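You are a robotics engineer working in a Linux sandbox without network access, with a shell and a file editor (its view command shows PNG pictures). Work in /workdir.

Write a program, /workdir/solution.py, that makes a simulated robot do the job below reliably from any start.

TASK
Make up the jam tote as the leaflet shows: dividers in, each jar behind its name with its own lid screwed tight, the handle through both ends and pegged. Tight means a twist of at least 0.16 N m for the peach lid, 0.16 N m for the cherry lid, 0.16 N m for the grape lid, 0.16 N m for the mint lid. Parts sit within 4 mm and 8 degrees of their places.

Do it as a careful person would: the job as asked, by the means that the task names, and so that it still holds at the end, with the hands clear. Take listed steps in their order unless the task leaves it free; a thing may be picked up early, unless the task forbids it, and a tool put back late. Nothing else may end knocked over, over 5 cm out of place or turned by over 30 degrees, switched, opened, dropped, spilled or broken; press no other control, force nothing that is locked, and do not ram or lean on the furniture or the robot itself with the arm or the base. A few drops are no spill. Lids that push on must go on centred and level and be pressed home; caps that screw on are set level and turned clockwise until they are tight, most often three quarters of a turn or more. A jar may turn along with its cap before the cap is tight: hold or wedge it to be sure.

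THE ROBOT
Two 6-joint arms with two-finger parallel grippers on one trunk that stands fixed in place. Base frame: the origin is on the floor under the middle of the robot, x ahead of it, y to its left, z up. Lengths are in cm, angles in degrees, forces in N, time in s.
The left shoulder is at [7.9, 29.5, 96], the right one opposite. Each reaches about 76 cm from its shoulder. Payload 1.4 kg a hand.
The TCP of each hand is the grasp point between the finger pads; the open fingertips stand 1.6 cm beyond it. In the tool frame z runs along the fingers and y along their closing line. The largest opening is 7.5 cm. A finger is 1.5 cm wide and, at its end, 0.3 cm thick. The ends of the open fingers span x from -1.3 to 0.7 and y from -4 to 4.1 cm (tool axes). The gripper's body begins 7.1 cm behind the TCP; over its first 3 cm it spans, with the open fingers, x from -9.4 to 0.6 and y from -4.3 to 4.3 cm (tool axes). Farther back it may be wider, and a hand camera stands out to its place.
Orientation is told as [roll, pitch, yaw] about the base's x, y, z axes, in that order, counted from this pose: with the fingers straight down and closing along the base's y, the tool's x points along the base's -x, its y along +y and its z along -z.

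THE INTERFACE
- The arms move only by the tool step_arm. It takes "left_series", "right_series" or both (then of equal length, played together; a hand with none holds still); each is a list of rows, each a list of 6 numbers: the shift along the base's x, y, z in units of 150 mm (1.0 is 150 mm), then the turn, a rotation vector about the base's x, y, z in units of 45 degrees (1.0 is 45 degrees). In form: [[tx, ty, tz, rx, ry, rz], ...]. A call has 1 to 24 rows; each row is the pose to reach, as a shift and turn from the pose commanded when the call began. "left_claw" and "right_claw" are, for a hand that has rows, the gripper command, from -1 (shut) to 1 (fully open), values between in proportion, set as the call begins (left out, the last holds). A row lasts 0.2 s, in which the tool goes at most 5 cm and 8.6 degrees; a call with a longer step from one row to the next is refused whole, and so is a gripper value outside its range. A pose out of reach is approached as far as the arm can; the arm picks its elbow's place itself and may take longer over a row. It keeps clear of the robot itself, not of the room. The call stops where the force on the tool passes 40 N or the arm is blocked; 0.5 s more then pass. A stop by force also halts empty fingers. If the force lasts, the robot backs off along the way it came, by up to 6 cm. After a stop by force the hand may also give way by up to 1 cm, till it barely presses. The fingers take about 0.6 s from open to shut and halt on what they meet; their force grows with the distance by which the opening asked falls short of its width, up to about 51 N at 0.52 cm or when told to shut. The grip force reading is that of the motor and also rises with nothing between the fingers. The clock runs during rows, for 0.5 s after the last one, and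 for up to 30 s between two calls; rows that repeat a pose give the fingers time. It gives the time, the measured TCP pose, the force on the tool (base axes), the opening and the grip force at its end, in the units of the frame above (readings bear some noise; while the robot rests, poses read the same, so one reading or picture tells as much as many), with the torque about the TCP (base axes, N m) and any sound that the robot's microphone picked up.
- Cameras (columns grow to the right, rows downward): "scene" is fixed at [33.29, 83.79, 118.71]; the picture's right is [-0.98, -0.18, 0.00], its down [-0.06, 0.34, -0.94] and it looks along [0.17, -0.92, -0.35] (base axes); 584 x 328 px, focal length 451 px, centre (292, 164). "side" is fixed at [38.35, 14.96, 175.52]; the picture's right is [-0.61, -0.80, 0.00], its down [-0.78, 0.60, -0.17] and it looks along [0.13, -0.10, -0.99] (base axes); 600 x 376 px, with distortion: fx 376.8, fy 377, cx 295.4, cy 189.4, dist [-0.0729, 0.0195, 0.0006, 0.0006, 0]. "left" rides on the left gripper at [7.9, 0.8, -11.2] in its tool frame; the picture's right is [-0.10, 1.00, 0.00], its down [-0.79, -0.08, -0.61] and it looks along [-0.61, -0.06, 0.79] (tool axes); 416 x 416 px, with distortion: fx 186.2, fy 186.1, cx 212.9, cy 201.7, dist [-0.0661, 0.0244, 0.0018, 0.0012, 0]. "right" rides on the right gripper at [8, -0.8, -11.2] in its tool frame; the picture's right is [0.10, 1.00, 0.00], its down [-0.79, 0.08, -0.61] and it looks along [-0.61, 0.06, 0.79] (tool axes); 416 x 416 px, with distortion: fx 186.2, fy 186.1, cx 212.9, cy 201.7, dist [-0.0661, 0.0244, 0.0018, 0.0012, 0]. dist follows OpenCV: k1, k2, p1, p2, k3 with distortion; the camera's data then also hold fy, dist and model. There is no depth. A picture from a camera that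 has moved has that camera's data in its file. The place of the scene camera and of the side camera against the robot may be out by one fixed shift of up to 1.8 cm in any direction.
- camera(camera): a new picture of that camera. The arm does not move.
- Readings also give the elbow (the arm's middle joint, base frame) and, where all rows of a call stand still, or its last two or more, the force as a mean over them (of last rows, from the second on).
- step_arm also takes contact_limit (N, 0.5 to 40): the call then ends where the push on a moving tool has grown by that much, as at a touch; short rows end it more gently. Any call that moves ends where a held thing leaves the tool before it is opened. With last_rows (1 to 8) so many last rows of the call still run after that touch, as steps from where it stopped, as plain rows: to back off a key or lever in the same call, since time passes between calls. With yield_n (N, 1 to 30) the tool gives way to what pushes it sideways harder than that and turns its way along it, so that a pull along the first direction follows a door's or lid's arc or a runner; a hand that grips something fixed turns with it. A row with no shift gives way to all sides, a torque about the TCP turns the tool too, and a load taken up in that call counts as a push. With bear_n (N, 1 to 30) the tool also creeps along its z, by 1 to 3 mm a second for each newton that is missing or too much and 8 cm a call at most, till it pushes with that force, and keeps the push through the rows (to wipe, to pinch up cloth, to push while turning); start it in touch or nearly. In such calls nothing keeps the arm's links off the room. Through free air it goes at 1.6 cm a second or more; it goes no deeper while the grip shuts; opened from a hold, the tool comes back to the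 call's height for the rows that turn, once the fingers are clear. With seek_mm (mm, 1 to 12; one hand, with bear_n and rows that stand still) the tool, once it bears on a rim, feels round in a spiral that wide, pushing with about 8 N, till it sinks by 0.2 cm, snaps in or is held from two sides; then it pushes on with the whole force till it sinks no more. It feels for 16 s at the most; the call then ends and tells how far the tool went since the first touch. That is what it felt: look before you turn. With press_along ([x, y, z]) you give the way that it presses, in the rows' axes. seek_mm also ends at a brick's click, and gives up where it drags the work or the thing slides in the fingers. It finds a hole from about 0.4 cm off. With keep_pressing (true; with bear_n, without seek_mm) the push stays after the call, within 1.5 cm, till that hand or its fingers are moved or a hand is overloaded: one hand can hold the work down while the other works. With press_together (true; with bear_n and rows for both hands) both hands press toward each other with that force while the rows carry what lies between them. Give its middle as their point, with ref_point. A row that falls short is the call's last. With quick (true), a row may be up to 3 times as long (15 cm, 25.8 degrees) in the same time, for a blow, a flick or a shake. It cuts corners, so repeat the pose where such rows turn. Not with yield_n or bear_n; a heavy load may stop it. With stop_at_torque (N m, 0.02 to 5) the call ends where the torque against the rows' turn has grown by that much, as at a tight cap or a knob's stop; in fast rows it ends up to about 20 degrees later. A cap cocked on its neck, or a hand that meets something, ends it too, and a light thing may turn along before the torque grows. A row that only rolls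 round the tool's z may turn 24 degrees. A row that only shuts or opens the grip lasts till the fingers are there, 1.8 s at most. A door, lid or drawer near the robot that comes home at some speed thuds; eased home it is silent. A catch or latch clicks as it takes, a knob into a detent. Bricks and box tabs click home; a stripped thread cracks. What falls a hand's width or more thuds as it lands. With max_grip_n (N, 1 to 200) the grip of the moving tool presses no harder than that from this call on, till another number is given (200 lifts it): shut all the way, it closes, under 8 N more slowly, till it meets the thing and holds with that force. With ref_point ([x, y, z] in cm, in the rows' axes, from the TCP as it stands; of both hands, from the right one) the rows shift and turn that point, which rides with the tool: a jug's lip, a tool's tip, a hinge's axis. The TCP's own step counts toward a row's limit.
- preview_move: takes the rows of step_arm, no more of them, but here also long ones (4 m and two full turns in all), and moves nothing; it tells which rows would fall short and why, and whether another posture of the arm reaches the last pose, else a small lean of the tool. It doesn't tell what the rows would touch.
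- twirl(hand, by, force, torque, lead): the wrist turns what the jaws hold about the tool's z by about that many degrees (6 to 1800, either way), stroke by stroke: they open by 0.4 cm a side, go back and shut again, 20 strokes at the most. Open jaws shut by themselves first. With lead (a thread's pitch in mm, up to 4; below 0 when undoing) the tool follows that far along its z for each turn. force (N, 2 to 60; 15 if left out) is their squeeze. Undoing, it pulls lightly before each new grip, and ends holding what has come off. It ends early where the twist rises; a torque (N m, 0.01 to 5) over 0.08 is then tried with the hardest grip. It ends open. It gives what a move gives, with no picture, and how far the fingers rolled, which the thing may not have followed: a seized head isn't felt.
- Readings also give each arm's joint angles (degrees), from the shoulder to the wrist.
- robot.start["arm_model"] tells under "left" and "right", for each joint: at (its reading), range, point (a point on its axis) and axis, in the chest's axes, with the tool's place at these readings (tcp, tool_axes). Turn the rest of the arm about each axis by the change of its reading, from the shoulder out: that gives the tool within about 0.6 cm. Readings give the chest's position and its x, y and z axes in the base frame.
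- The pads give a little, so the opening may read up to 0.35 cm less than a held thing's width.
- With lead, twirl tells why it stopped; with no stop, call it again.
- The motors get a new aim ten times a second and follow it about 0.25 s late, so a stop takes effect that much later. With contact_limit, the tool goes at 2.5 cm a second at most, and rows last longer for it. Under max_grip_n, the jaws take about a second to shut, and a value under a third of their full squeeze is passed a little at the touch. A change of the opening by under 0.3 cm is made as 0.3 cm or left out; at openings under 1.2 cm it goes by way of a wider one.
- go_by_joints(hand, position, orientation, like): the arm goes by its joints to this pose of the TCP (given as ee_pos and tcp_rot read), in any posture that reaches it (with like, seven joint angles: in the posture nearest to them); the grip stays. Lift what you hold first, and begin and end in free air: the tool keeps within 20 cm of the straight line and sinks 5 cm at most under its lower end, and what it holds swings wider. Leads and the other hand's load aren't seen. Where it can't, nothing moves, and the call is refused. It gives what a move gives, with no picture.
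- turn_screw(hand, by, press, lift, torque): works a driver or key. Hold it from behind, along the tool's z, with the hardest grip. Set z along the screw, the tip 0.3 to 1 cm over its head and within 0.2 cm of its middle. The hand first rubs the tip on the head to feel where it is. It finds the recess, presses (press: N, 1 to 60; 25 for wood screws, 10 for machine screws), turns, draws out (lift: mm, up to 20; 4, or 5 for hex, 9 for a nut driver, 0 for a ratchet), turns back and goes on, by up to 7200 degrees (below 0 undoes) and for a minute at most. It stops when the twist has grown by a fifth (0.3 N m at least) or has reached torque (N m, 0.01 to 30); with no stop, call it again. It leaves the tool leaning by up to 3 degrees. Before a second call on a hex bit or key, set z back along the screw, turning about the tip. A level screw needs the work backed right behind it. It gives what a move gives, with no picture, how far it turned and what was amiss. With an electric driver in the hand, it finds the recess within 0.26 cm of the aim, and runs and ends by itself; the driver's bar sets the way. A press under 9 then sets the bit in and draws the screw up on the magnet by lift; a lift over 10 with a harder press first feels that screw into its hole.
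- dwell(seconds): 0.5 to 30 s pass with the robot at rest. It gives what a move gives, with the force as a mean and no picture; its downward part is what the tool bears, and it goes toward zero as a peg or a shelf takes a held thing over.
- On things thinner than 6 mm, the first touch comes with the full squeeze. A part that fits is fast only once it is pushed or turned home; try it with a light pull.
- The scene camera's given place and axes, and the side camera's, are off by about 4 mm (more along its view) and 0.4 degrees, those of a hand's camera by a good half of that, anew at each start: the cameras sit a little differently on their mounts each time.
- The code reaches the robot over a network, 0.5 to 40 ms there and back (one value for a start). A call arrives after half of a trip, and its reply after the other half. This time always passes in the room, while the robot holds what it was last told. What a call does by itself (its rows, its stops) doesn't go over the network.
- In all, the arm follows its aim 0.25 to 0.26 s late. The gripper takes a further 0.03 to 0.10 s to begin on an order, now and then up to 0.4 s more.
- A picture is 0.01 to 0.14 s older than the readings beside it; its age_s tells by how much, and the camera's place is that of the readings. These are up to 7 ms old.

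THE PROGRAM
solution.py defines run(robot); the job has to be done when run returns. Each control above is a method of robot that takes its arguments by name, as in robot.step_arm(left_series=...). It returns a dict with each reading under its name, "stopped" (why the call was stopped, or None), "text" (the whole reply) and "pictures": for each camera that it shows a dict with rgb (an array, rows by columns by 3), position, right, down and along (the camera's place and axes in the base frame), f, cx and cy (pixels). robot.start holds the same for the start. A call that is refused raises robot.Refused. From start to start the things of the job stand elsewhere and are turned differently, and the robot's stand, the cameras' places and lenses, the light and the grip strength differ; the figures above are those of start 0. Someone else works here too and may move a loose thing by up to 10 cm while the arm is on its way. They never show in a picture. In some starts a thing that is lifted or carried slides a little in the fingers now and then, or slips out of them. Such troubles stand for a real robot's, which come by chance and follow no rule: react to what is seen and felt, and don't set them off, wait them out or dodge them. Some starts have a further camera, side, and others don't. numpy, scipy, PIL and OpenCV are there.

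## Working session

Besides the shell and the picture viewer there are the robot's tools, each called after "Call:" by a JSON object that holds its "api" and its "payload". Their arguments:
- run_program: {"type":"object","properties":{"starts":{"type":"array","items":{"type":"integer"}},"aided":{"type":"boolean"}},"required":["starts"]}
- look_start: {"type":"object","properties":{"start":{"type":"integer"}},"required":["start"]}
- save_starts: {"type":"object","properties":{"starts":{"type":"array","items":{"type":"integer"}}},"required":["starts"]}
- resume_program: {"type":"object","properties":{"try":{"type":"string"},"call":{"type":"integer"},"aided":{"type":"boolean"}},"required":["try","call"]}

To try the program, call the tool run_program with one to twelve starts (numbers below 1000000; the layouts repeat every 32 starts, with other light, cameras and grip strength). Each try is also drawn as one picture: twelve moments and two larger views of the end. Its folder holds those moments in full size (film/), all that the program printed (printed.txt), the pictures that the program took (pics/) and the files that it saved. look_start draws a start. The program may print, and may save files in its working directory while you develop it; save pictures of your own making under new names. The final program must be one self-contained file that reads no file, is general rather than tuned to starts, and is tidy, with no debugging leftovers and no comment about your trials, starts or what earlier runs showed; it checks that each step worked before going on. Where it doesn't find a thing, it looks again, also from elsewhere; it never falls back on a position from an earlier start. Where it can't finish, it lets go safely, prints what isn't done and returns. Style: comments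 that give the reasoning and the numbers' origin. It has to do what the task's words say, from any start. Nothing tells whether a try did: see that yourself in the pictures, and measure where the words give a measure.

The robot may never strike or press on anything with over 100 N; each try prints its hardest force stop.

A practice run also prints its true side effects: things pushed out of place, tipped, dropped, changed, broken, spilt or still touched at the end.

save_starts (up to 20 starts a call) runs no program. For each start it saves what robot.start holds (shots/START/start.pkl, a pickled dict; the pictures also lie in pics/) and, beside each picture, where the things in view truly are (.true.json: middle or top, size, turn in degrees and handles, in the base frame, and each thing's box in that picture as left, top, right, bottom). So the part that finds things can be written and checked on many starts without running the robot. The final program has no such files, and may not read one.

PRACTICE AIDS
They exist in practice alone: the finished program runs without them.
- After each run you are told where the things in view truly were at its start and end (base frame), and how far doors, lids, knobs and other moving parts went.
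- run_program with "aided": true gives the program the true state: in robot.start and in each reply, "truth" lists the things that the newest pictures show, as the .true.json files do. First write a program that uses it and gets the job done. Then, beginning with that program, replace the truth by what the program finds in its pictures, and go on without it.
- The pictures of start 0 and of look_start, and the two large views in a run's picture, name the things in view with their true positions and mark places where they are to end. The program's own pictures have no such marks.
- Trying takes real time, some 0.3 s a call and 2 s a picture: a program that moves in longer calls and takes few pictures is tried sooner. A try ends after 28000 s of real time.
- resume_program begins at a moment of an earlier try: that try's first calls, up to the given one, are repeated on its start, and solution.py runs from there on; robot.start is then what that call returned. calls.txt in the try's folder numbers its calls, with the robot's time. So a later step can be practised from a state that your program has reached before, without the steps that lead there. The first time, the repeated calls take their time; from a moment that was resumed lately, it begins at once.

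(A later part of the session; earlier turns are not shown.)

Call:
{"api": "run_program", "payload": {"starts": [0,13,3,14,1,10,2,4,12,5,15,18], "aided": true}}

```text
start 0: the program ran to its end; ended at 175 s after 141 calls; force stops 0; side effects: none; picture: runs/040_start0/film.png
truly, at the start (base frame, cm): divider middle [45.5, 13.5, 76.4], turned -90.0 degrees; divider middle [45.5, 8.5, 76.4], turned -90.0 degrees; peach jam jar middle [61.0, 28.5, 77.4], turned -90.0 degrees; cherry jam jar middle [45.0, 28.5, 77.4], turned -90.0 degrees; grape jam jar middle [53.0, 23.0, 77.4], turned -90.0 degrees; mint jam jar middle [67.5, 22.5, 77.4], turned -90.0 degrees; handle bar middle [67.5, 2.0, 76.6], turned -90.0 degrees; handle peg middle [45.5, 2.2, 76.6], turned -90.0 degrees; handle peg middle [45.5, -2.2, 76.6], turned -90.0 degrees; peach lid middle [53.0, -11.0, 75.4], turned -90.0 degrees; cherry lid middle [61.0, -16.5, 75.4], turned -90.0 degrees; grape lid middle [46.4, -9.5, 75.4], turned -173.0 degrees; mint lid middle [45.5, -16.8, 75.4], turned -90.0 degrees; wooden tote middle [56.0, 6.0, 81.1], turned -90.0 degrees; prep board middle [56.0, 6.0, 75.4], turned -90.0 degrees; orange t-shirt middle [61.1, 49.3, 77.2], its own corners (two of the hem, then the upper outer ends) [[61.6, 41.4, 74.1], [60.7, 48.6, 74.1], [70.9, 54.2, 74.1], [53.4, 43.8, 74.1]], the middle of its top edge [63.3, 57.7, 74.5], 21% lying open
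truly, at the end (base frame, cm): divider middle [45.5, 13.5, 76.4], turned -90.0 degrees; divider middle [45.5, 8.5, 76.4], turned -90.0 degrees; peach jam jar middle [61.0, 28.5, 77.4], turned -90.0 degrees; cherry jam jar middle [45.0, 28.4, 77.4], turned -111.0 degrees; grape jam jar middle [53.0, 23.0, 77.4], turned -90.0 degrees; mint jam jar middle [67.5, 22.5, 77.4], turned -90.0 degrees; handle bar middle [67.5, 2.0, 76.6], turned -90.0 degrees; handle peg middle [45.5, 2.2, 76.6], turned -90.0 degrees; handle peg middle [45.5, -2.2, 76.6], turned -90.0 degrees; peach lid middle [53.0, -11.0, 75.4], turned -90.0 degrees; cherry lid middle [61.0, -16.5, 75.4], turned -90.0 degrees; grape lid middle [45.0, 28.4, 79.7], turned -70.0 degrees; mint lid middle [45.5, -16.8, 75.4], turned -90.0 degrees; orange t-shirt middle [61.1, 49.3, 77.2], its own corners (two of the hem, then the upper outer ends) [[61.6, 41.4, 74.1], [60.7, 48.6, 74.1], [70.9, 54.2, 74.1], [53.4, 43.8, 74.1]], the middle of its top edge [63.3, 57.7, 74.5], 21% lying open; wooden tote middle [56.0, 6.0, 81.1], turned -90.0 degrees; prep board middle [56.0, 6.0, 75.4], turned -90.0 degrees
The tote is made up.

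start 13: the program ran to its end; ended at 172 s after 138 calls; force stops 0; side effects: none; picture: runs/040_start13/film.png
truly, at the start (base frame, cm): divider middle [45.5, 13.5, 76.4], turned -90.0 degrees; divider middle [45.5, 8.5, 76.4], turned -90.0 degrees; peach jam jar middle [61.0, 28.5, 77.4], turned -90.0 degrees; cherry jam jar middle [45.0, 28.5, 77.4], turned -90.0 degrees; grape jam jar middle [54.0, 24.6, 77.4], turned -85.0 degrees; mint jam jar middle [67.5, 22.5, 77.4], turned -90.0 degrees; handle bar middle [67.5, 2.0, 76.6], turned -90.0 degrees; handle peg middle [45.5, 2.2, 76.6], turned -90.0 degrees; handle peg middle [45.5, -2.2, 76.6], turned -90.0 degrees; peach lid middle [52.1, -12.9, 75.4], turned -100.0 degrees; cherry lid middle [61.0, -16.5, 75.4], turned -90.0 degrees; grape lid middle [44.5, -9.0, 75.4], turned -90.0 degrees; mint lid middle [45.5, -16.8, 75.4], turned -90.0 degrees; wooden tote middle [56.0, 6.0, 81.1], turned -90.0 degrees; prep board middle [56.0, 6.0, 75.4], turned -90.0 degrees; orange t-shirt middle [61.1, 49.3, 77.2], its own corners (two of the hem, then the upper outer ends) [[61.6, 41.4, 74.1], [60.7, 48.6, 74.1], [70.9, 54.2, 74.1], [53.4, 43.8, 74.1]], the middle of its top edge [63.3, 57.7, 74.5], 21% lying open
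truly, at the end (base frame, cm): divider middle [45.5, 13.5, 76.4], turned -90.0 degrees; divider middle [45.5, 8.5, 76.4], turned -90.0 degrees; peach jam jar middle [61.0, 28.5, 77.4], turned -90.0 degrees; cherry jam jar middle [45.0, 28.5, 77.4], turned -107.0 degrees; grape jam jar middle [54.0, 24.6, 77.4], turned -85.0 degrees; mint jam jar middle [67.5, 22.5, 77.4], turned -90.0 degrees; handle bar middle [67.5, 2.0, 76.6], turned -90.0 degrees; handle peg middle [45.5, 2.2, 76.6], turned -90.0 degrees; handle peg middle [45.5, -2.2, 76.6], turned -90.0 degrees; peach lid middle [52.1, -12.9, 75.4], turned -100.0 degrees; cherry lid middle [61.0, -16.5, 75.4], turned -90.0 degrees; grape lid middle [45.0, 28.6, 79.7], turned 15.0 degrees; mint lid middle [45.5, -16.8, 75.4], turned -90.0 degrees; orange t-shirt middle [61.1, 49.3, 77.2], its own corners (two of the hem, then the upper outer ends) [[61.6, 41.4, 74.1], [60.7, 48.6, 74.1], [70.9, 54.2, 74.1], [53.4, 43.8, 74.1]], the middle of its top edge [63.3, 57.7, 74.5], 21% lying open; wooden tote middle [56.0, 6.0, 81.1], turned -90.0 degrees; prep board middle [56.0, 6.0, 75.4], turned -90.0 degrees
The tote is made up.

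start 3: the program ran to its end; ended at 188 s after 143 calls; force stops 0; side effects: none; picture: runs/040_start3/film.png
truly, at the start (base frame, cm): divider middle [45.5, 13.5, 76.4], turned -90.0 degrees; divider middle [45.5, 8.5, 76.4], turned -90.0 degrees; peach jam jar middle [61.0, 28.5, 77.4], turned -90.0 degrees; cherry jam jar middle [44.5, 27.1, 77.4], turned 159.0 degrees; grape jam jar middle [53.0, 23.0, 77.4], turned -90.0 degrees; mint jam jar middle [67.5, 22.5, 77.4], turned -90.0 degrees; handle bar middle [67.5, 2.0, 76.6], turned -90.0 degrees; handle peg middle [45.5, 2.2, 76.6], turned -90.0 degrees; handle peg middle [45.5, -2.2, 76.6], turned -90.0 degrees; peach lid middle [53.0, -11.0, 75.4], turned -90.0 degrees; cherry lid middle [61.0, -16.5, 75.4], turned -90.0 degrees; grape lid middle [44.5, -9.0, 75.4], turned -90.0 degrees; mint lid middle [45.5, -16.8, 75.4], turned -90.0 degrees; wooden tote middle [56.0, 6.0, 81.1], turned -90.0 degrees; prep board middle [56.0, 6.0, 75.4], turned -90.0 degrees
truly, at the end (base frame, cm): divider middle [45.5, 13.5, 76.4], turned -90.0 degrees; divider middle [45.5, 8.5, 76.4], turned -90.0 degrees; peach jam jar middle [61.0, 28.5, 77.4], turned -90.0 degrees; cherry jam jar middle [44.5, 27.0, 77.4], turned 139.0 degrees; grape jam jar middle [53.0, 23.0, 77.4], turned -90.0 degrees; mint jam jar middle [67.5, 22.5, 77.4], turned -90.0 degrees; handle bar middle [67.5, 2.0, 76.6], turned -90.0 degrees; handle peg middle [45.5, 2.2, 76.6], turned -90.0 degrees; handle peg middle [45.5, -2.2, 76.6], turned -90.0 degrees; peach lid middle [53.0, -11.0, 75.4], turned -90.0 degrees; cherry lid middle [61.0, -16.5, 75.4], turned -90.0 degrees; grape lid middle [44.5, 27.0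, 79.7], turned 16.0 degrees; mint lid middle [45.5, -16.8, 75.4], turned -90.0 degrees; orange t-shirt middle [61.1, 49.3, 77.2], its own corners (two of the hem, then the upper outer ends) [[61.5, 41.4, 74.1], [60.7, 48.6, 74.1], [70.9, 54.2, 74.1], [53.4, 43.8, 74.1]], the middle of its top edge [63.3, 57.7, 74.5], 21% lying open; wooden tote middle [56.0, 6.0, 81.1], turned -90.0 degrees; prep board middle [56.0, 6.0, 75.4], turned -90.0 degrees
The tote is made up.

start 14: the program ran to its end; ended at 187 s after 145 calls; force stops 0; side effects: none; picture: runs/040_start14/film.png
truly, at the start (base frame, cm): divider middle [45.5, 8.5, 76.4], turned -90.0 degrees; divider middle [45.5, 3.5, 76.4], turned -90.0 degrees; peach jam jar middle [61.0, 23.5, 77.4], turned -90.0 degrees; cherry jam jar middle [45.0, 23.5, 77.4], turned -90.0 degrees; grape jam jar middle [53.0, 18.0, 77.4], turned -90.0 degrees; mint jam jar middle [67.5, 17.5, 77.4], turned -90.0 degrees; handle bar middle [67.5, -3.0, 76.6], turned -90.0 degrees; handle peg middle [47.0, -1.2, 76.6], turned 118.0 degrees; handle peg middle [45.5, -7.2, 76.6], turned -90.0 degrees; peach lid middle [53.0, -16.0, 75.4], turned -90.0 degrees; cherry lid middle [61.0, -21.5, 75.4], turned -90.0 degrees; grape lid middle [45.6, -15.3, 75.4], turned -70.0 degrees; mint lid middle [45.5, -21.8, 75.4], turned -90.0 degrees; orange t-shirt middle [61.1, 44.3, 77.2], its own corners (two of the hem, then the upper outer ends) [[61.6, 36.4, 74.1], [60.7, 43.6, 74.1], [70.9, 49.2, 74.1], [53.4, 38.8, 74.1]], the middle of its top edge [63.3, 52.7, 74.5], 21% lying open
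truly, at the end (base frame, cm): divider middle [45.5, 8.5, 76.4], turned -90.0 degrees; divider middle [45.5, 3.5, 76.4], turned -90.0 degrees; peach jam jar middle [61.0, 23.5, 77.4], turned -90.0 degrees; cherry jam jar middle [44.5, 23.5, 77.4], turned -119.0 degrees; grape jam jar middle [53.0, 18.0, 77.4], turned -90.0 degrees; mint jam jar middle [67.5, 17.5, 77.4], turned -90.0 degrees; handle bar middle [67.5, -3.0, 76.6], turned -90.0 degrees; handle peg middle [48.2, -0.1, 75.5], turned 134.0 degrees; handle peg middle [45.5, -7.2, 76.6], turned -90.0 degrees; peach lid middle [53.0, -16.0, 75.4], turned -90.0 degrees; cherry lid middle [61.0, -21.5, 75.4], turned -90.0 degrees; grape lid middle [44.6, 23.5, 79.7], turned 39.0 degrees; mint lid middle [45.5, -21.8, 75.4], turned -90.0 degrees; orange t-shirt middle [61.1, 44.3, 77.2], its own corners (two of the hem, then the upper outer ends) [[61.6, 36.4, 74.1], [60.7, 43.6, 74.1], [70.9, 49.2, 74.1], [53.4, 38.8, 74.1]], the middle of its top edge [63.3, 52.7, 74.5], 21% lying open
The tote is made up.

start 1: the program ran to its end; ended at 604 s after 389 calls; force stops 0; side effects: none; picture: runs/040_start1/film.png
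truly, at the start (base frame, cm): divider middle [45.5, 3.5, 76.4], turned -90.0 degrees; divider middle [45.5, -1.5, 76.4], turned -90.0 degrees; peach jam jar middle [61.0, 18.5, 77.4], turned -90.0 degrees; cherry jam jar middle [43.7, 17.3, 77.4], turned -106.0 degrees; grape jam jar middle [53.0, 13.0, 77.4], turned -90.0 degrees; mint jam jar middle [67.5, 12.5, 77.4], turned -90.0 degrees; handle bar middle [67.5, -8.0, 76.6], turned -90.0 degrees; handle peg middle [45.5, -7.8, 76.6], turned -90.0 degrees; handle peg middle [45.5, -12.2, 76.6], turned -90.0 degrees; peach lid middle [53.0, -21.0, 75.4], turned -90.0 degrees; cherry lid middle [61.0, -26.5, 75.4], turned -90.0 degrees; grape lid middle [44.5, -19.0, 75.4], turned -90.0 degrees; mint lid middle [45.5, -26.8, 75.4], turned -90.0 degrees; wooden tote middle [56.0, -4.0, 81.1], turned -90.0 degrees; prep board middle [56.0, -4.0, 75.4], turned -90.0 degrees; orange t-shirt middle [61.1, 39.3, 77.2], its own corners (two of the hem, then the upper outer ends) [[61.6, 31.4, 74.1], [60.7, 38.6, 74.1], [70.9, 44.2, 74.1], [53.4, 33.8, 74.1]], the middle of its top edge [63.3, 47.7, 74.5], 21% lying open
truly, at the end (base frame, cm): divider middle [53.0, 2.9, 77.0], turned -89.0 degrees; divider middle [53.2, -7.6, 77.0], turned -89.0 degrees; peach jam jar middle [61.0, 18.5, 77.4], turned -90.0 degrees; cherry jam jar middle [43.7, 17.3, 77.4], turned -106.0 degrees; grape jam jar middle [53.0, 13.0, 77.4], turned -90.0 degrees; mint jam jar middle [53.1, -10.1, 78.0], turned 69.0 degrees; handle bar middle [67.5, -8.0, 76.6], turned -90.0 degrees; handle peg middle [45.5, -7.8, 76.6], turned -90.0 degrees; handle peg middle [45.5, -12.2, 76.6], turned -90.0 degrees; peach lid middle [53.0, -21.0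, 75.4], turned -90.0 degrees; cherry lid middle [61.0, -26.5, 75.4], turned -90.0 degrees; grape lid middle [44.5, -19.0, 75.4], turned -90.0 degrees; mint lid middle [53.1, -10.1, 80.3], turned -61.0 degrees; orange t-shirt middle [61.1, 39.3, 77.2], its own corners (two of the hem, then the upper outer ends) [[61.6, 31.4, 74.1], [60.7, 38.6, 74.1], [70.9, 44.2, 74.1], [53.4, 33.8, 74.1]], the middle of its top edge [63.3, 47.7, 74.5], 21% lying open; wooden tote middle [53.1, -2.3, 81.1], turned -89.0 degrees; prep board middle [56.0, -4.0, 75.4], turned -90.0 degrees
Trouble (screw the mint lid tight): the tote was moved
The tote is made up.

start 10: the program ran to its end; ended at 528 s after 330 calls; force stops 0; side effects: none; picture: runs/040_start10/film.png
truly, at the start (base frame, cm): divider middle [45.5, -1.5, 76.4], turned -90.0 degrees; divider middle [45.5, -6.5, 76.4], turned -90.0 degrees; peach jam jar middle [61.0, 13.5, 77.4], turned -90.0 degrees; cherry jam jar middle [43.1, 15.3, 77.4], turned 81.0 degrees; grape jam jar middle [53.0, 8.0, 77.4], turned -90.0 degrees; mint jam jar middle [67.5, 7.5, 77.4], turned -90.0 degrees; handle bar middle [67.5, -13.0, 76.6], turned -90.0 degrees; handle peg middle [45.5, -12.8, 76.6], turned -90.0 degrees; handle peg middle [45.5, -17.2, 76.6], turned -90.0 degrees; peach lid middle [53.0, -26.0, 75.4], turned -90.0 degrees; cherry lid middle [61.0, -31.5, 75.4], turned -90.0 degrees; grape lid middle [44.5, -24.0, 75.4], turned -90.0 degrees; mint lid middle [45.5, -31.8, 75.4], turned -90.0 degrees; wooden tote middle [56.0, -9.0, 81.1], turned -90.0 degrees; prep board middle [56.0, -9.0, 75.4], turned -90.0 degrees; orange t-shirt middle [61.1, 34.3, 77.2], its own corners (two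 of the hem, then the upper outer ends) [[61.6, 26.4, 74.1], [60.7, 33.6, 74.1], [70.9, 39.2, 74.1], [53.4, 28.8, 74.1]], the middle of its top edge [63.3, 42.7, 74.5], 21% lying open
truly, at the end (base frame, cm): divider middle [55.9, -3.9, 77.0], turned -91.0 degrees; divider middle [55.9, -14.5, 77.0], turned -91.0 degrees; peach jam jar middle [61.0, 13.5, 77.4], turned -90.0 degrees; cherry jam jar middle [43.1, 15.3, 77.4], turned 81.0 degrees; grape jam jar middle [53.0, 8.0, 77.4], turned -90.0 degrees; mint jam jar middle [55.5, -17.0, 78.0], turned 141.0 degrees; handle bar middle [67.5, -13.0, 76.6], turned -90.0 degrees; handle peg middle [45.5, -12.8, 76.6], turned -90.0 degrees; handle peg middle [45.5, -17.2, 76.6], turned -90.0 degrees; peach lid middle [53.0, -26.0, 75.4], turned -90.0 degrees; cherry lid middle [61.0, -31.5, 75.4], turned -90.0 degrees; grape lid middle [44.5, -24.0, 75.4], turned -90.0 degrees; mint lid middle [55.5, -17.0, 80.3], turned -132.0 degrees; orange t-shirt middle [61.1, 34.3, 77.2], its own corners (two of the hem, then the upper outer ends) [[61.6, 26.4, 74.1], [60.7, 33.6, 74.1], [70.9, 39.2, 74.1], [53.4, 28.8, 74.1]], the middle of its top edge [63.3, 42.7, 74.5], 21% lying open; wooden tote middle [55.8, -9.2, 81.1], turned -90.0 degrees; prep board middle [56.0, -9.0, 75.4], turned -90.0 degrees
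The tote is made up.

start 2: the program ran to its end; ended at 632 s after 395 calls; force stops 0; side effects: none; picture: runs/040_start2/film.png
truly, at the start (base frame, cm): divider middle [45.5, 3.5, 76.4], turned -90.0 degrees; divider middle [45.5, -1.5, 76.4], turned -90.0 degrees; peach jam jar middle [61.0, 18.5, 77.4], turned -90.0 degrees; cherry jam jar middle [45.0, 18.5, 77.4], turned -90.0 degrees; grape jam jar middle [53.1, 11.4, 77.4], turned 81.0 degrees; mint jam jar middle [67.5, 12.5, 77.4], turned -90.0 degrees; handle bar middle [67.5, -8.0, 76.6], turned -90.0 degrees; handle peg middle [45.5, -7.8, 76.6], turned -90.0 degrees; handle peg middle [45.5, -12.2, 76.6], turned -90.0 degrees; peach lid middle [53.0, -21.0, 75.4], turned -90.0 degrees; cherry lid middle [61.0, -26.5, 75.4], turned -90.0 degrees; grape lid middle [46.1, -20.1, 75.4], turned 139.0 degrees; mint lid middle [45.5, -26.8, 75.4], turned -90.0 degrees; wooden tote middle [56.0, -4.0, 81.1], turned -90.0 degrees; prep board middle [56.0, -4.0, 75.4], turned -90.0 degrees; orange t-shirt middle [61.1, 39.3, 77.2], its own corners (two of the hem, then the upper outer ends) [[61.6, 31.4, 74.1], [60.7, 38.6, 74.1], [70.9, 44.2, 74.1], [53.4, 33.8, 74.1]], the middle of its top edge [63.3, 47.7, 74.5], 21% lying open
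truly, at the end (base frame, cm): divider middle [53.4, 2.8, 77.0], turned -89.0 degrees; divider middle [53.6, -7.7, 77.0], turned -88.0 degrees; peach jam jar middle [61.0, 18.5, 77.4], turned -90.0 degrees; cherry jam jar middle [45.0, 18.5, 77.4], turned -90.0 degrees; grape jam jar middle [53.1, 11.4, 77.4], turned 81.0 degrees; mint jam jar middle [53.5, -10.1, 78.0], turned 92.0 degrees; handle bar middle [67.5, -8.0, 76.6], turned -90.0 degrees; handle peg middle [45.5, -7.8, 76.6], turned -90.0 degrees; handle peg middle [45.5, -12.2, 76.6], turned -90.0 degrees; peach lid middle [53.0, -21.0, 75.4], turned -90.0 degrees; cherry lid middle [61.0, -26.5, 75.4], turned -90.0 degrees; grape lid middle [46.1, -20.1, 75.4], turned 139.0 degrees; mint lid middle [53.5, -10.1, 80.3], turned -32.0 degrees; orange t-shirt middle [61.1, 39.3, 77.2], its own corners (two of the hem, then the upper outer ends) [[61.6, 31.4, 74.1], [60.7, 38.6, 74.1], [70.9, 44.2, 74.1], [53.4, 33.8, 74.1]], the middle of its top edge [63.3, 47.7, 74.5], 21% lying open; wooden tote middle [53.5, -2.4, 81.1], turned -88.0 degrees; prep board middle [56.0, -4.0, 75.4], turned -90.0 degrees
Trouble (screw the mint lid tight): the tote was moved
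The tote is made up.

start 4: the program ran to its end; ended at 648 s after 410 calls; force stops 0; side effects: none; picture: runs/040_start4/film.png
truly, at the start (base frame, cm): divider middle [45.5, 3.5, 76.4], turned -90.0 degrees; divider middle [45.5, -1.5, 76.4], turned -90.0 degrees; peach jam jar middle [61.0, 18.5, 77.4], turned -90.0 degrees; cherry jam jar middle [45.0, 18.5, 77.4], turned -90.0 degrees; grape jam jar middle [53.9, 11.6, 77.4], turned -111.0 degrees; mint jam jar middle [68.2, 11.8, 77.4], turned -31.0 degrees; handle bar middle [67.5, -8.0, 76.6], turned -90.0 degrees; handle peg middle [45.2, -6.1, 76.6], turned -98.0 degrees; handle peg middle [45.5, -12.2, 76.6], turned -90.0 degrees; peach lid middle [53.0, -21.0, 75.4], turned -90.0 degrees; cherry lid middle [61.0, -26.5, 75.4], turned -90.0 degrees; grape lid middle [44.5, -19.0, 75.4], turned -90.0 degrees; mint lid middle [45.5, -26.8, 75.4], turned -90.0 degrees; wooden tote middle [56.0, -4.0, 81.1], turned -90.0 degrees; prep board middle [56.0, -4.0, 75.4], turned -90.0 degrees; orange t-shirt middle [61.1, 39.3, 77.2], its own corners (two of the hem, then the upper outer ends) [[61.6, 31.4, 74.1], [60.7, 38.6, 74.1], [70.9, 44.2, 74.1], [53.4, 33.8, 74.1]], the middle of its top edge [63.3, 47.7, 74.5], 21% lying open
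truly, at the end (base frame, cm): divider middle [52.7, 3.4, 77.0], turned -91.0 degrees; divider middle [52.4, -7.1, 77.0], turned -91.0 degrees; peach jam jar middle [61.0, 18.5, 77.4], turned -90.0 degrees; cherry jam jar middle [45.0, 18.5, 77.4], turned -90.0 degrees; grape jam jar middle [53.9, 11.7, 77.4], turned -112.0 degrees; mint jam jar middle [52.4, -9.9, 78.0], turned -118.0 degrees; handle bar middle [67.5, -8.0, 76.6], turned -90.0 degrees; handle peg middle [45.2, -4.6, 75.5], turned 178.0 degrees; handle peg middle [45.5, -12.2, 76.6], turned -90.0 degrees; peach lid middle [53.0, -21.0, 75.4], turned -90.0 degrees; cherry lid middle [61.0, -26.5, 75.4], turned -90.0 degrees; grape lid middle [44.5, -19.0, 75.4], turned -90.0 degrees; mint lid middle [52.4, -9.9, 80.3], turned 75.0 degrees; orange t-shirt middle [61.1, 39.3, 77.2], its own corners (two of the hem, then the upper outer ends) [[61.6, 31.4, 74.1], [60.7, 38.6, 74.1], [70.9, 44.2, 74.1], [53.4, 33.8, 74.1]], the middle of its top edge [63.3, 47.7, 74.5], 21% lying open; wooden tote middle [52.5, -1.9, 81.1], turned -91.0 degrees; prep board middle [56.0, -4.0, 75.4], turned -90.0 degrees
Trouble (screw the mint lid tight): the tote was moved
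The tote is made up.

start 12: the program ran to its end; ended at 514 s after 323 calls; force stops 0; side effects: none; picture: runs/040_start12/film.png
truly, at the start (base frame, cm): divider middle [45.5, -1.5, 76.4], turned -90.0 degrees; divider middle [45.5, -6.5, 76.4], turned -90.0 degrees; peach jam jar middle [61.0, 13.5, 77.4], turned -90.0 degrees; cherry jam jar middle [45.0, 13.5, 77.4], turned -90.0 degrees; grape jam jar middle [53.0, 8.0, 77.4], turned -90.0 degrees; mint jam jar middle [67.5, 7.5, 77.4], turned -90.0 degrees; handle bar middle [67.5, -13.0, 76.6], turned -90.0 degrees; handle peg middle [45.5, -12.8, 76.6], turned -90.0 degrees; handle peg middle [45.5, -17.2, 76.6], turned -90.0 degrees; peach lid middle [53.3, -24.8, 75.4], turned 101.0 degrees; cherry lid middle [62.7, -31.7, 75.4], turned -58.0 degrees; grape lid middle [44.5, -24.0, 75.4], turned -90.0 degrees; mint lid middle [45.5, -31.8, 75.4], turned -90.0 degrees; orange t-shirt middle [61.1, 34.3, 77.2], its own corners (two of the hem, then the upper outer ends) [[61.6, 26.4, 74.1], [60.7, 33.6, 74.1], [70.9, 39.2, 74.1], [53.4, 28.8, 74.1]], the middle of its top edge [63.3, 42.7, 74.5], 21% lying open
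truly, at the end (base frame, cm): divider middle [55.9, -3.9, 77.0], turned -91.0 degrees; divider middle [55.7, -14.5, 77.0], turned -91.0 degrees; peach jam jar middle [61.0, 13.5, 77.4], turned -90.0 degrees; cherry jam jar middle [45.0, 13.5, 77.4], turned -90.0 degrees; grape jam jar middle [53.0, 8.0, 77.4], turned -90.0 degrees; mint jam jar middle [55.5, -17.1, 78.0], turned 141.0 degrees; handle bar middle [67.5, -13.0, 76.6], turned -90.0 degrees; handle peg middle [45.5, -12.8, 76.6], turned -90.0 degrees; handle peg middle [45.5, -17.2, 76.6], turned -90.0 degrees; peach lid middle [53.3, -24.8, 75.4], turned 101.0 degrees; cherry lid middle [62.7, -31.7, 75.4], turned -58.0 degrees; grape lid middle [44.5, -24.0, 75.4], turned -90.0 degrees; mint lid middle [55.5, -17.1, 80.3], turned -154.0 degrees; orange t-shirt middle [61.1, 34.3, 77.2], its own corners (two of the hem, then the upper outer ends) [[61.6, 26.4, 74.1], [60.7, 33.6, 74.1], [70.9, 39.2, 74.1], [53.4, 28.8, 74.1]], the middle of its top edge [63.3, 42.7, 74.5], 21% lying open; wooden tote middle [55.8, -9.2, 81.1], turned -91.0 degrees; prep board middle [56.0, -9.0, 75.4], turned -90.0 degrees
The tote is made up.

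start 5: the program ran to its end; ended at 442 s after 262 calls; force stops 0; side effects: none; picture: runs/040_start5/film.png
truly, at the start (base frame, cm): divider middle [45.5, 3.5, 76.4], turned -90.0 degrees; divider middle [45.5, -1.5, 76.4], turned -90.0 degrees; peach jam jar middle [61.0, 18.5, 77.4], turned -90.0 degrees; cherry jam jar middle [45.0, 18.5, 77.4], turned -90.0 degrees; grape jam jar middle [53.0, 13.0, 77.4], turned -90.0 degrees; mint jam jar middle [67.5, 12.5, 77.4], turned -90.0 degrees; handle bar middle [67.5, -8.0, 76.6], turned -90.0 degrees; handle peg middle [44.9, -5.9, 76.6], turned -75.0 degrees; handle peg middle [45.5, -12.2, 76.6], turned -90.0 degrees; peach lid middle [53.0, -21.0, 75.4], turned -90.0 degrees; cherry lid middle [61.0, -26.5, 75.4], turned -90.0 degrees; grape lid middle [43.2, -18.3, 75.4], turned -60.0 degrees; mint lid middle [45.5, -26.8, 75.4], turned -90.0 degrees; orange t-shirt middle [61.1, 39.3, 77.2], its own corners (two of the hem, then the upper outer ends) [[61.6, 31.4, 74.1], [60.7, 38.6, 74.1], [70.9, 44.2, 74.1], [53.4, 33.8, 74.1]], the middle of its top edge [63.3, 47.7, 74.5], 21% lying open
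truly, at the end (base frame, cm): divider middle [54.4, 0.5, 77.0], turned -103.0 degrees; divider middle [52.1, -9.7, 77.0], turned -103.0 degrees; peach jam jar middle [54.8, 2.9, 78.0], turned -115.0 degrees; cherry jam jar middle [45.0, 18.5, 77.4], turned -90.0 degrees; grape jam jar middle [53.0, 13.0, 77.4], turned -90.0 degrees; mint jam jar middle [67.5, 12.5, 77.4], turned -90.0 degrees; handle bar middle [67.5, -8.0, 76.6], turned -90.0 degrees; handle peg middle [44.6, -4.6, 75.5], turned 4.0 degrees; handle peg middle [45.5, -12.2, 76.6], turned -90.0 degrees; peach lid middle [54.8, 2.9, 80.3], turned 133.0 degrees; cherry lid middle [61.0, -26.5, 75.4], turned -90.0 degrees; grape lid middle [43.2, -18.3, 75.4], turned -60.0 degrees; mint lid middle [45.5, -26.8, 75.4], turned -90.0 degrees; orange t-shirt middle [61.1, 39.3, 77.2], its own corners (two of the hem, then the upper outer ends) [[61.6, 31.4, 74.1], [60.7, 38.6, 74.1], [70.9, 44.2, 74.1], [53.4, 33.8, 74.1]], the middle of its top edge [63.3, 47.7, 74.5], 21% lying open; wooden tote middle [53.3, -4.6, 81.1], turned -103.0 degrees; prep board middle [56.0, -4.0, 75.4], turned -90.0 degrees
The tote is made up.

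start 15: the program ran to its end; ended at 551 s after 333 calls; force stops 0; side effects: none; picture: runs/040_start15/film.png
truly, at the start (base frame, cm): divider middle [45.5, -1.5, 76.4], turned -90.0 degrees; divider middle [45.5, -6.5, 76.4], turned -90.0 degrees; peach jam jar middle [59.6, 14.6, 77.4], turned 100.0 degrees; cherry jam jar middle [45.0, 13.5, 77.4], turned -90.0 degrees; grape jam jar middle [52.0, 9.9, 77.4], turned 68.0 degrees; mint jam jar middle [67.5, 7.5, 77.4], turned -90.0 degrees; handle bar middle [67.5, -13.0, 76.6], turned -90.0 degrees; handle peg middle [45.5, -12.8, 76.6], turned -90.0 degrees; handle peg middle [45.5, -17.2, 76.6], turned -90.0 degrees; peach lid middle [53.0, -26.0, 75.4], turned -90.0 degrees; cherry lid middle [61.0, -31.5, 75.4], turned -90.0 degrees; grape lid middle [46.2, -24.4, 75.4], turned -158.0 degrees; mint lid middle [45.5, -31.8, 75.4], turned -90.0 degrees; wooden tote middle [56.0, -9.0, 81.1], turned -90.0 degrees; prep board middle [56.0, -9.0, 75.4], turned -90.0 degrees; orange t-shirt middle [61.1, 34.3, 77.2], its own corners (two of the hem, then the upper outer ends) [[61.6, 26.4, 74.1], [60.7, 33.6, 74.1], [70.9, 39.2, 74.1], [53.4, 28.8, 74.1]], the middle of its top edge [63.3, 42.7, 74.5], 21% lying open
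truly, at the end (base frame, cm): divider middle [55.5, -3.8, 77.0], turned -90.0 degrees; divider middle [55.4, -14.4, 77.0], turned -89.0 degrees; peach jam jar middle [55.5, -1.4, 78.0], turned 76.0 degrees; cherry jam jar middle [45.0, 13.5, 77.4], turned -90.0 degrees; grape jam jar middle [52.0, 9.9, 77.4], turned 68.0 degrees; mint jam jar middle [67.5, 7.5, 77.4], turned -90.0 degrees; handle bar middle [67.5, -13.0, 76.6], turned -90.0 degrees; handle peg middle [45.5, -12.8, 76.6], turned -90.0 degrees; handle peg middle [45.5, -17.2, 76.6], turned -90.0 degrees; peach lid middle [55.5, -1.4, 80.3], turned 13.0 degrees; cherry lid middle [61.0, -31.5, 75.4], turned -90.0 degrees; grape lid middle [46.2, -24.4, 75.4], turned -158.0 degrees; mint lid middle [45.5, -31.8, 75.4], turned -90.0 degrees; orange t-shirt middle [61.1, 34.3, 77.2], its own corners (two of the hem, then the upper outer ends) [[61.6, 26.4, 74.1], [60.7, 33.6, 74.1], [70.9, 39.2, 74.1], [53.4, 28.8, 74.1]], the middle of its top edge [63.3, 42.7, 74.5], 21% lying open; wooden tote middle [55.5, -9.1, 81.1], turned -90.0 degrees; prep board middle [56.0, -9.0, 75.4], turned -90.0 degrees
Trouble (put the peach jar behind its name): the peach jar slipped out
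The tote is made up.

start 18: the program ran to its end; ended at 414 s after 228 calls; force stops 0; side effects: none; picture: runs/040_start18/film.png
truly, at the start (base frame, cm): divider middle [45.5, 8.5, 76.4], turned -90.0 degrees; divider middle [45.5, 3.5, 76.4], turned -90.0 degrees; peach jam jar middle [61.0, 23.5, 77.4], turned -90.0 degrees; cherry jam jar middle [46.9, 21.7, 77.4], turned 88.0 degrees; grape jam jar middle [53.0, 18.0, 77.4], turned -90.0 degrees; mint jam jar middle [67.0, 16.3, 77.4], turned -11.0 degrees; handle bar middle [67.5, -3.0, 76.6], turned -90.0 degrees; handle peg middle [47.1, -3.2, 76.6], turned -32.0 degrees; handle peg middle [45.5, -7.2, 76.6], turned -90.0 degrees; peach lid middle [52.2, -17.7, 75.4], turned -50.0 degrees; cherry lid middle [61.0, -21.5, 75.4], turned -90.0 degrees; grape lid middle [44.5, -14.0, 75.4], turned -90.0 degrees; mint lid middle [45.5, -21.8, 75.4], turned -90.0 degrees; orange t-shirt middle [61.1, 44.3, 77.2], its own corners (two of the hem, then the upper outer ends) [[61.6, 36.4, 74.1], [60.7, 43.6, 74.1], [70.9, 49.2, 74.1], [53.4, 38.8, 74.1]], the middle of its top edge [63.3, 52.7, 74.5], 21% lying open
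truly, at the end (base frame, cm): divider middle [55.2, 6.6, 77.0], turned -95.0 degrees; divider middle [54.5, -4.0, 77.0], turned -93.0 degrees; peach jam jar middle [61.0, 23.5, 77.4], turned -90.0 degrees; cherry jam jar middle [46.9, 21.7, 77.4], turned 88.0 degrees; grape jam jar middle [54.3, -1.2, 78.0], turned -42.0 degrees; mint jam jar middle [67.0, 16.3, 77.4], turned -11.0 degrees; handle bar middle [67.5, -3.0, 76.6], turned -90.0 degrees; handle peg middle [47.3, -3.2, 76.5], turned -32.0 degrees; handle peg middle [45.5, -7.2, 76.6], turned -90.0 degrees; peach lid middle [52.2, -17.7, 75.4], turned -50.0 degrees; cherry lid middle [61.0, -21.5, 75.4], turned -90.0 degrees; grape lid middle [54.3, -1.2, 80.3], turned 82.0 degrees; mint lid middle [45.5, -21.8, 75.4], turned -90.0 degrees; orange t-shirt middle [61.1, 44.3, 77.2], its own corners (two of the hem, then the upper outer ends) [[61.6, 36.4, 74.1], [60.7, 43.6, 74.1], [70.9, 49.2, 74.1], [53.4, 38.8, 74.1]], the middle of its top edge [63.3, 52.7, 74.5], 21% lying open; wooden tote middle [54.8, 1.3, 81.1], turned -94.0 degrees
The tote is made up.
```

```bash
cd /workdir; for s in 0 14; do echo == $s; grep -E "\] C|STOPPED" runs/040_start$s/dev.txt | cut -c1-130 | sed 's/  */ /g'; done; for s in 13 3; do echo == $s; grep -E "\] C|STOPPED" runs/040_start$s/dev.txt | sed 's/  */ /g' | awk '{print}' | sed -E 's/.*F \[(.*)\] M \[.* ([-0-9.]+) ?\] lag6 ([-0-9.]+) rel ([-0-9.]+) jar ([-0-9.]+).*/\2 \3 \4 \5;/' | tr '\n' ' ' | cut -c1-1500; echo; done
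```

```text
== 0
[49] C0 rel -43.0 jar -90.0 [45.0, 28.5] z 79.7
[56] C run rel -150.0 jar -93.0 [45.0, 28.4] z 79.7
[66] C run rel 119.0 jar -97.0 [45.1, 28.4] z 79.7
[74] C 30.0 55 F [ 1.1 0.8 24.6] M [0.07 0.04 0.16] lag6 2.36 rel 116.0 jar -98.0 [45.0, 28.4] z 79.7
[76] C 30.0 52 F [ 0.2 0.3 24.5] M [0.09 0.08 0.18] lag6 2.46 rel 114.0 jar -98.0 [45.0, 28.4] z 79.7
[78] C 30.0 49 F [ 1.4 -0.3 22.5] M [0.05 0.1 0.15] lag6 2.62 rel 112.0 jar -99.0 [45.0, 28.4] z 79.7
[80] C 30.0 46 F [-0.6 0. 28. ] M [ 0.07 -0.14 0.17] lag6 2.55 rel 109.0 jar -99.0 [45.0, 28.4] z 79.7
[82] C 30.0 43 F [ 1.7 0.4 22.6] M [0.08 0. 0.16] lag6 2.44 rel 108.0 jar -100.0 [45.0, 28.4] z 79.7
[84] C 30.0 40 F [ 2. -0.9 23.2] M [0.05 0.03 0.15] lag6 2.29 rel 104.0 jar -100.0 [45.0, 28.4] z 79.7
[86] C 30.0 37 F [ 0.1 -0.3 21.2] M [0.03 0.01 0.12] lag6 2.50 rel 103.0 jar -101.0 [45.0, 28.4] z 79.7
[88] C 30.0 34 F [-0.4 -1.6 21.2] M [0.07 0.03 0.16] lag6 2.52 rel 100.0 jar -101.0 [45.0, 28.4] z 79.7
[90] C 30.0 31 F [-1.7 -0.5 21. ] M [0.05 0. 0.14] lag6 2.56 rel 97.0 jar -101.0 [45.0, 28.4] z 79.7
[92] C 30.0 28 F [-0.7 0.3 27.5] M [ 0.09 -0.17 0.2 ] lag6 2.64 rel 96.0 jar -102.0 [45.0, 28.4] z 79.7
[94] C 30.0 25 F [ 1. 0.6 22.6] M [ 0.01 -0.03 0.12] lag6 2.47 rel 93.0 jar -102.0 [45.0, 28.4] z 79.7
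[96] C 30.0 22 F [ 2. -0.7 22.4] M [ 0.06 -0.02 0.16] lag6 2.44 rel 91.0 jar -103.0 [45.0, 28.4] z 79.7
[98] C 30.0 19 F [ 0.9 0.5 22.3] M [0.01 0.04 0.16] lag6 2.39 rel 88.0 jar -103.0 [45.0, 28.4] z 79.7
[100] C 30.0 16 F [ 2.7 1. 22.6] M [0.1 0.01 0.13] lag6 2.51 rel 86.0 jar -104.0 [45.0, 28.4] z 79.7
[102] C 30.0 13 F [ 1.9 1.8 23.6] M [ 0.06 -0.01 0.17] lag6 2.36 rel 82.0 jar -104.0 [45.0, 28.4] z 79.7
[104] C 30.0 10 F [ 0.3 -0.6 20.1] M [0.1 0.06 0.14] lag6 2.27 rel 81.0 jar -105.0 [45.0, 28.4] z 79.7
[106] C 30.0 7 F [ 0.2 0.2 20.8] M [0.11 0.01 0.17] lag6 2.27 rel 78.0 jar -105.0 [45.0, 28.4] z 79.7
[108] C 30.0 4 F [-0.8 -0.5 20.7] M [ 0.06 -0.1 0.17] lag6 2.25 rel 76.0 jar -106.0 [45.0, 28.4] z 79.7
[110] C 30.0 1 F [-0.6 -0.1 20.8] M [ 0.08 -0.04 0.17] lag6 2.25 rel 73.0 jar -106.0 [45.0, 28.4] z 79.7
[112] C 30.0 -2 F [-1.2 -0.4 21.8] M [ 0.05 -0.05 0.16] lag6 2.22 rel 71.0 jar -107.0 [45.0, 28.4] z 79.7
[114] C 30.0 -5 F [-0.5 0.3 21. ] M [ 0.09 -0.06 0.15] lag6 2.14 rel 68.0 jar -107.0 [45.0, 28.4] z 79.7
[116] C 30.0 -8 F [-1.5 -0.1 20.9] M [ 0.09 -0.09 0.14] lag6 2.18 rel 65.0 jar -107.0 [45.0, 28.4] z 79.7
[118] C 30.0 -11 F [-0.8 1.2 21.9] M [ 0.04 -0.07 0.17] lag6 2.28 rel 63.0 jar -108.0 [45.0, 28.4] z 79.7
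[120] C 30.0 -14 F [-0.2 0.4 21.4] M [ 0.09 -0.1 0.11] lag6 2.23 rel 60.0 jar -108.0 [45.0, 28.4] z 79.7
[122] C 30.0 -17 F [-0.4 0.1 21. ] M [ 0.01 -0.09 0.13] lag6 2.21 rel 58.0 jar -109.0 [45.0, 28.4] z 79.7
[124] C 30.0 -20 F [-0.5 -0.6 21.5] M [-0.13 -0.07 0.15] lag6 2.31 rel 55.0 jar -109.0 [45.0, 28.4] z 79.7
[126] C 30.0 -23 F [-0.7 0.5 22.4] M [ 0.16 -0.1 0.13] lag6 2.23 rel 52.0 jar -109.0 [45.0, 28.4] z 79.7
[128] C 30.0 -26 F [ 1.3 0.8 21.6] M [ 0. -0.06 0.14] lag6 2.25 rel 50.0 jar -110.0 [45.0, 28.4] z 79.7
[130] C 30.0 -29 F [-0.5 -0.3 21.4] M [-0.03 -0.07 0.13] lag6 2.29 rel 47.0 jar -110.0 [45.0, 28.4] z 79.7
[132] C 30.0 -32 F [-0.6 0.4 20.3] M [-0.04 -0.03 0.14] lag6 2.02 rel 45.0 jar -111.0 [45.0, 28.4] z 79.7
[134] C 30.0 -35 F [ 2. -0.2 23.9] M [-0.07 0.06 0.18] lag6 2.06 rel 42.0 jar -111.0 [45.0, 28.4] z 79.7
[137] C end rel 41.0 jar -111.0 [45.0, 28.4] z 79.7
== 14
[49] C0 rel 70.0 jar -90.0 [45.0, 23.5] z 79.7
[58] C run rel -27.0 jar -104.0 [44.6, 23.5] z 79.7
[68] C run rel -122.0 jar -105.0 [44.6, 23.5] z 79.7
[78] C 18.0 55 F [ 0.1 -0.1 14.1] M [0.02 0.06 0.11] lag6 1.52 rel -125.0 jar -106.0 [44.6, 23.5] z 79.7
[80] C 18.0 52 F [-0.3 0. 13.6] M [0.01 0.13 0.09] lag6 1.81 rel -127.0 jar -107.0 [44.6, 23.5] z 79.7
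[82] C 18.0 49 F [-1.3 0.8 18.4] M [ 0.09 -0.05 0.12] lag6 1.85 rel -130.0 jar -107.0 [44.6, 23.5] z 79.7
[84] C 18.0 46 F [ 0.6 -0.7 11.4] M [-0.01 0.03 0.08] lag6 1.75 rel -132.0 jar -108.0 [44.6, 23.5] z 79.7
[86] C 18.0 43 F [-0.4 -0.2 18.9] M [0.12 0.02 0.15] lag6 2.00 rel -134.0 jar -108.0 [44.6, 23.5] z 79.7
[88] C 18.0 40 F [ 1.9 0.1 12.7] M [0.01 0.09 0.13] lag6 2.08 rel -137.0 jar -108.0 [44.6, 23.5] z 79.7
[90] C 18.0 37 F [-1. 1.1 19. ] M [ 0.01 -0.04 0.13] lag6 2.38 rel -139.0 jar -109.0 [44.6, 23.5] z 79.7
[92] C 18.0 34 F [ 0.6 1. 13.3] M [0.08 0.09 0.09] lag6 2.22 rel -142.0 jar -109.0 [44.6, 23.5] z 79.7
[94] C 18.0 31 F [-0.9 0.3 18.8] M [ 0.14 -0.02 0.13] lag6 2.01 rel -145.0 jar -109.0 [44.6, 23.5] z 79.7
[96] C 18.0 28 F [-0.3 -0.6 12.2] M [0.03 0.08 0.13] lag6 2.12 rel -147.0 jar -110.0 [44.6, 23.5] z 79.7
[98] C 18.0 25 F [ 0.1 -0.2 12.4] M [0.07 0.07 0.09] lag6 2.03 rel -150.0 jar -110.0 [44.6, 23.5] z 79.7
[100] C 18.0 22 F [-1.2 -0.1 19.6] M [ 0.15 -0.05 0.14] lag6 2.04 rel -152.0 jar -111.0 [44.6, 23.5] z 79.7
[102] C 18.0 19 F [ 0.5 -0.9 13.5] M [0.07 0.16 0.07] lag6 1.84 rel -155.0 jar -111.0 [44.6, 23.5] z 79.7
[104] C 18.0 16 F [ 0.7 -0.8 13.7] M [0.16 0.13 0.12] lag6 1.83 rel -157.0 jar -112.0 [44.6, 23.5] z 79.7
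[106] C 18.0 13 F [ 0.3 -0.4 11.5] M [0.09 0.1 0.12] lag6 2.10 rel -159.0 jar -113.0 [44.6, 23.5] z 79.7
[108] C 18.0 10 F [-2.1 -0.7 18.1] M [ 0.22 -0.11 0.11] lag6 1.83 rel -162.0 jar -113.0 [44.6, 23.5] z 79.7
[110] C 18.0 7 F [ 2. -0.3 16.3] M [0.04 0.07 0.14] lag6 2.11 rel -164.0 jar -114.0 [44.5, 23.5] z 79.7
[112] C 18.0 4 F [ 0. -0.6 17.7] M [ 0.16 -0.07 0.11] lag6 1.95 rel -167.0 jar -114.0 [44.6, 23.5] z 79.7
[114] C 18.0 1 F [ 1.9 -0.7 15.4] M [0.2 0.06 0.13] lag6 2.15 rel -169.0 jar -115.0 [44.5, 23.5] z 79.7
[116] C 18.0 -2 F [-1.6 -0.3 18.9] M [ 0.04 -0.08 0.12] lag6 2.02 rel -172.0 jar -115.0 [44.5, 23.5] z 79.7
[118] C 18.0 -5 F [ 2.4 -0.2 15.7] M [0.16 0.06 0.13] lag6 1.96 rel -174.0 jar -116.0 [44.5, 23.5] z 79.7
[120] C 18.0 -8 F [-2.4 -1. 10.2] M [0.11 0.06 0.1 ] lag6 1.89 rel -177.0 jar -116.0 [44.5, 23.5] z 79.7
[122] C 18.0 -11 F [-1.4 0.6 18.3] M [ 0.05 -0.02 0.1 ] lag6 2.33 rel -179.0 jar -117.0 [44.5, 23.5] z 79.7
[124] C 18.0 -14 F [ 0.7 0.5 12.2] M [0.02 0. 0.13] lag6 2.08 rel 178.0 jar -117.0 [44.5, 23.5] z 79.7
[126] C 18.0 -17 F [ 0.1 0.3 11. ] M [ 0.07 -0.02 0.08] lag6 1.99 rel 175.0 jar -117.0 [44.5, 23.5] z 79.7
[128] C 18.0 -20 F [ 2.8 -0.8 15.3] M [0.12 0.03 0.13] lag6 1.88 rel 173.0 jar -118.0 [44.5, 23.5] z 79.7
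[130] C 18.0 -23 F [-2.2 -0.6 19.3] M [-0.02 -0.1 0.1 ] lag6 2.33 rel 171.0 jar -118.0 [44.5, 23.5] z 79.7
[132] C 18.0 -26 F [ 2.2 -0.3 15.8] M [ 0.07 -0.05 0.09] lag6 1.92 rel 167.0 jar -118.0 [44.5, 23.5] z 79.7
[134] C 18.0 -29 F [-0.8 0.5 11.3] M [-0.11 -0.01 0.08] lag6 1.93 rel 165.0 jar -119.0 [44.5, 23.5] z 79.7
[136] C 18.0 -32 F [-0.7 0.2 11.2] M [ 0.04 -0.01 0.12] lag6 1.97 rel 162.0 jar -119.0 [44.5, 23.5] z 79.7
[138] C 18.0 -35 F [-0.4 0.1 10. ] M [-0.04 0.02 0.08] lag6 1.97 rel 159.0 jar -119.0 [44.5, 23.5] z 79.7
[141] C end rel 158.0 jar -119.0 [44.5, 23.5] z 79.7
== 13
[47] C0 rel 45.0 jar -90.0 [45.0, 28.5] z 79.7 [54] C run rel -64.0 jar -91.0 [45.0, 28.5] z 79.7 [62] C run rel -156.0 jar -93.0 [45.0, 28.5] z 79.7 0.16 2.26 -160.0 -94.0; 0.17 2.62 -162.0 -94.0; 0.11 2.46 -164.0 -95.0; 0.16 2.50 -167.0 -95.0; 0.13 2.51 -169.0 -96.0; 0.14 2.46 -172.0 -96.0; 0.14 2.21 -175.0 -97.0; 0.15 2.28 -178.0 -97.0; 0.19 2.56 -179.0 -98.0; 0.16 2.32 178.0 -98.0; 0.15 2.41 175.0 -98.0; 0.13 2.45 173.0 -99.0; 0.15 2.43 170.0 -99.0; 0.15 2.43 168.0 -100.0; 0.17 2.41 164.0 -100.0; 0.17 2.40 162.0 -101.0; 0.13 2.52 160.0 -101.0; 0.15 2.29 156.0 -101.0; 0.16 2.26 154.0 -102.0; 0.18 2.25 151.0 -102.0; 0.16 2.24 149.0 -103.0; 0.17 2.31 146.0 -103.0; 0.13 2.36 143.0 -103.0; 0.13 2.20 141.0 -104.0; 0.16 2.32 138.0 -104.0; 0.13 2.46 137.0 -105.0; 0.18 2.49 134.0 -105.0; 0.16 2.44 131.0 -106.0; 0.15 2.40 129.0 -106.0; 0.13 2.35 125.0 -106.0; 0.13 2.33 123.0 -107.0; [135] C end rel 122.0 jar -107.0 [45.0, 28.5] z 79.7 

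== 3
[52] C0 rel 156.0 jar 159.0 [44.5, 27.1] z 79.7 [59] C run rel 49.0 jar 157.0 [44.5, 27.1] z 79.7 [69] C run rel -44.0 jar 155.0 [44.5, 27.1] z 79.7 0.13 2.20 -47.0 154.0; 0.21 2.12 -50.0 154.0; 0.2 2.37 -52.0 153.0; 0.16 2.21 -54.0 152.0; 0.15 2.28 -56.0 151.0; 0.21 2.33 -58.0 150.0; 0.15 2.25 -61.0 150.0; 0.13 2.22 -64.0 150.0; 0.14 2.37 -66.0 149.0; 0.14 2.29 -69.0 149.0; 0.21 2.50 -71.0 148.0; 0.15 2.25 -74.0 148.0; 0.21 2.36 -76.0 147.0; 0.1 2.00 -79.0 147.0; 0.14 2.25 -81.0 146.0; 0.22 2.13 -84.0 146.0; 0.16 2.17 -86.0 145.0; 0.2 2.51 -88.0 145.0; 0.09 2.21 -91.0 144.0; 0.12 2.26 -94.0 144.0; 0.19 2.26 -97.0 144.0; 0.17 2.40 -98.0 143.0; 0.18 2.30 -102.0 143.0; 0.19 2.53 -103.0 142.0; 0.12 2.27 -107.0 142.0; 0.23 2.53 -108.0 141.0; 0.15 2.21 -112.0 141.0; 0.14 2.06 -115.0 141.0; 0.12 2.01 -117.0 140.0; 0.1 1.99 -120.0 140.0; 0.12 2.12 -122.0 139.0; [140] C end rel -123.0 jar 139.0 [44.5, 27.0] z 79.7 
```

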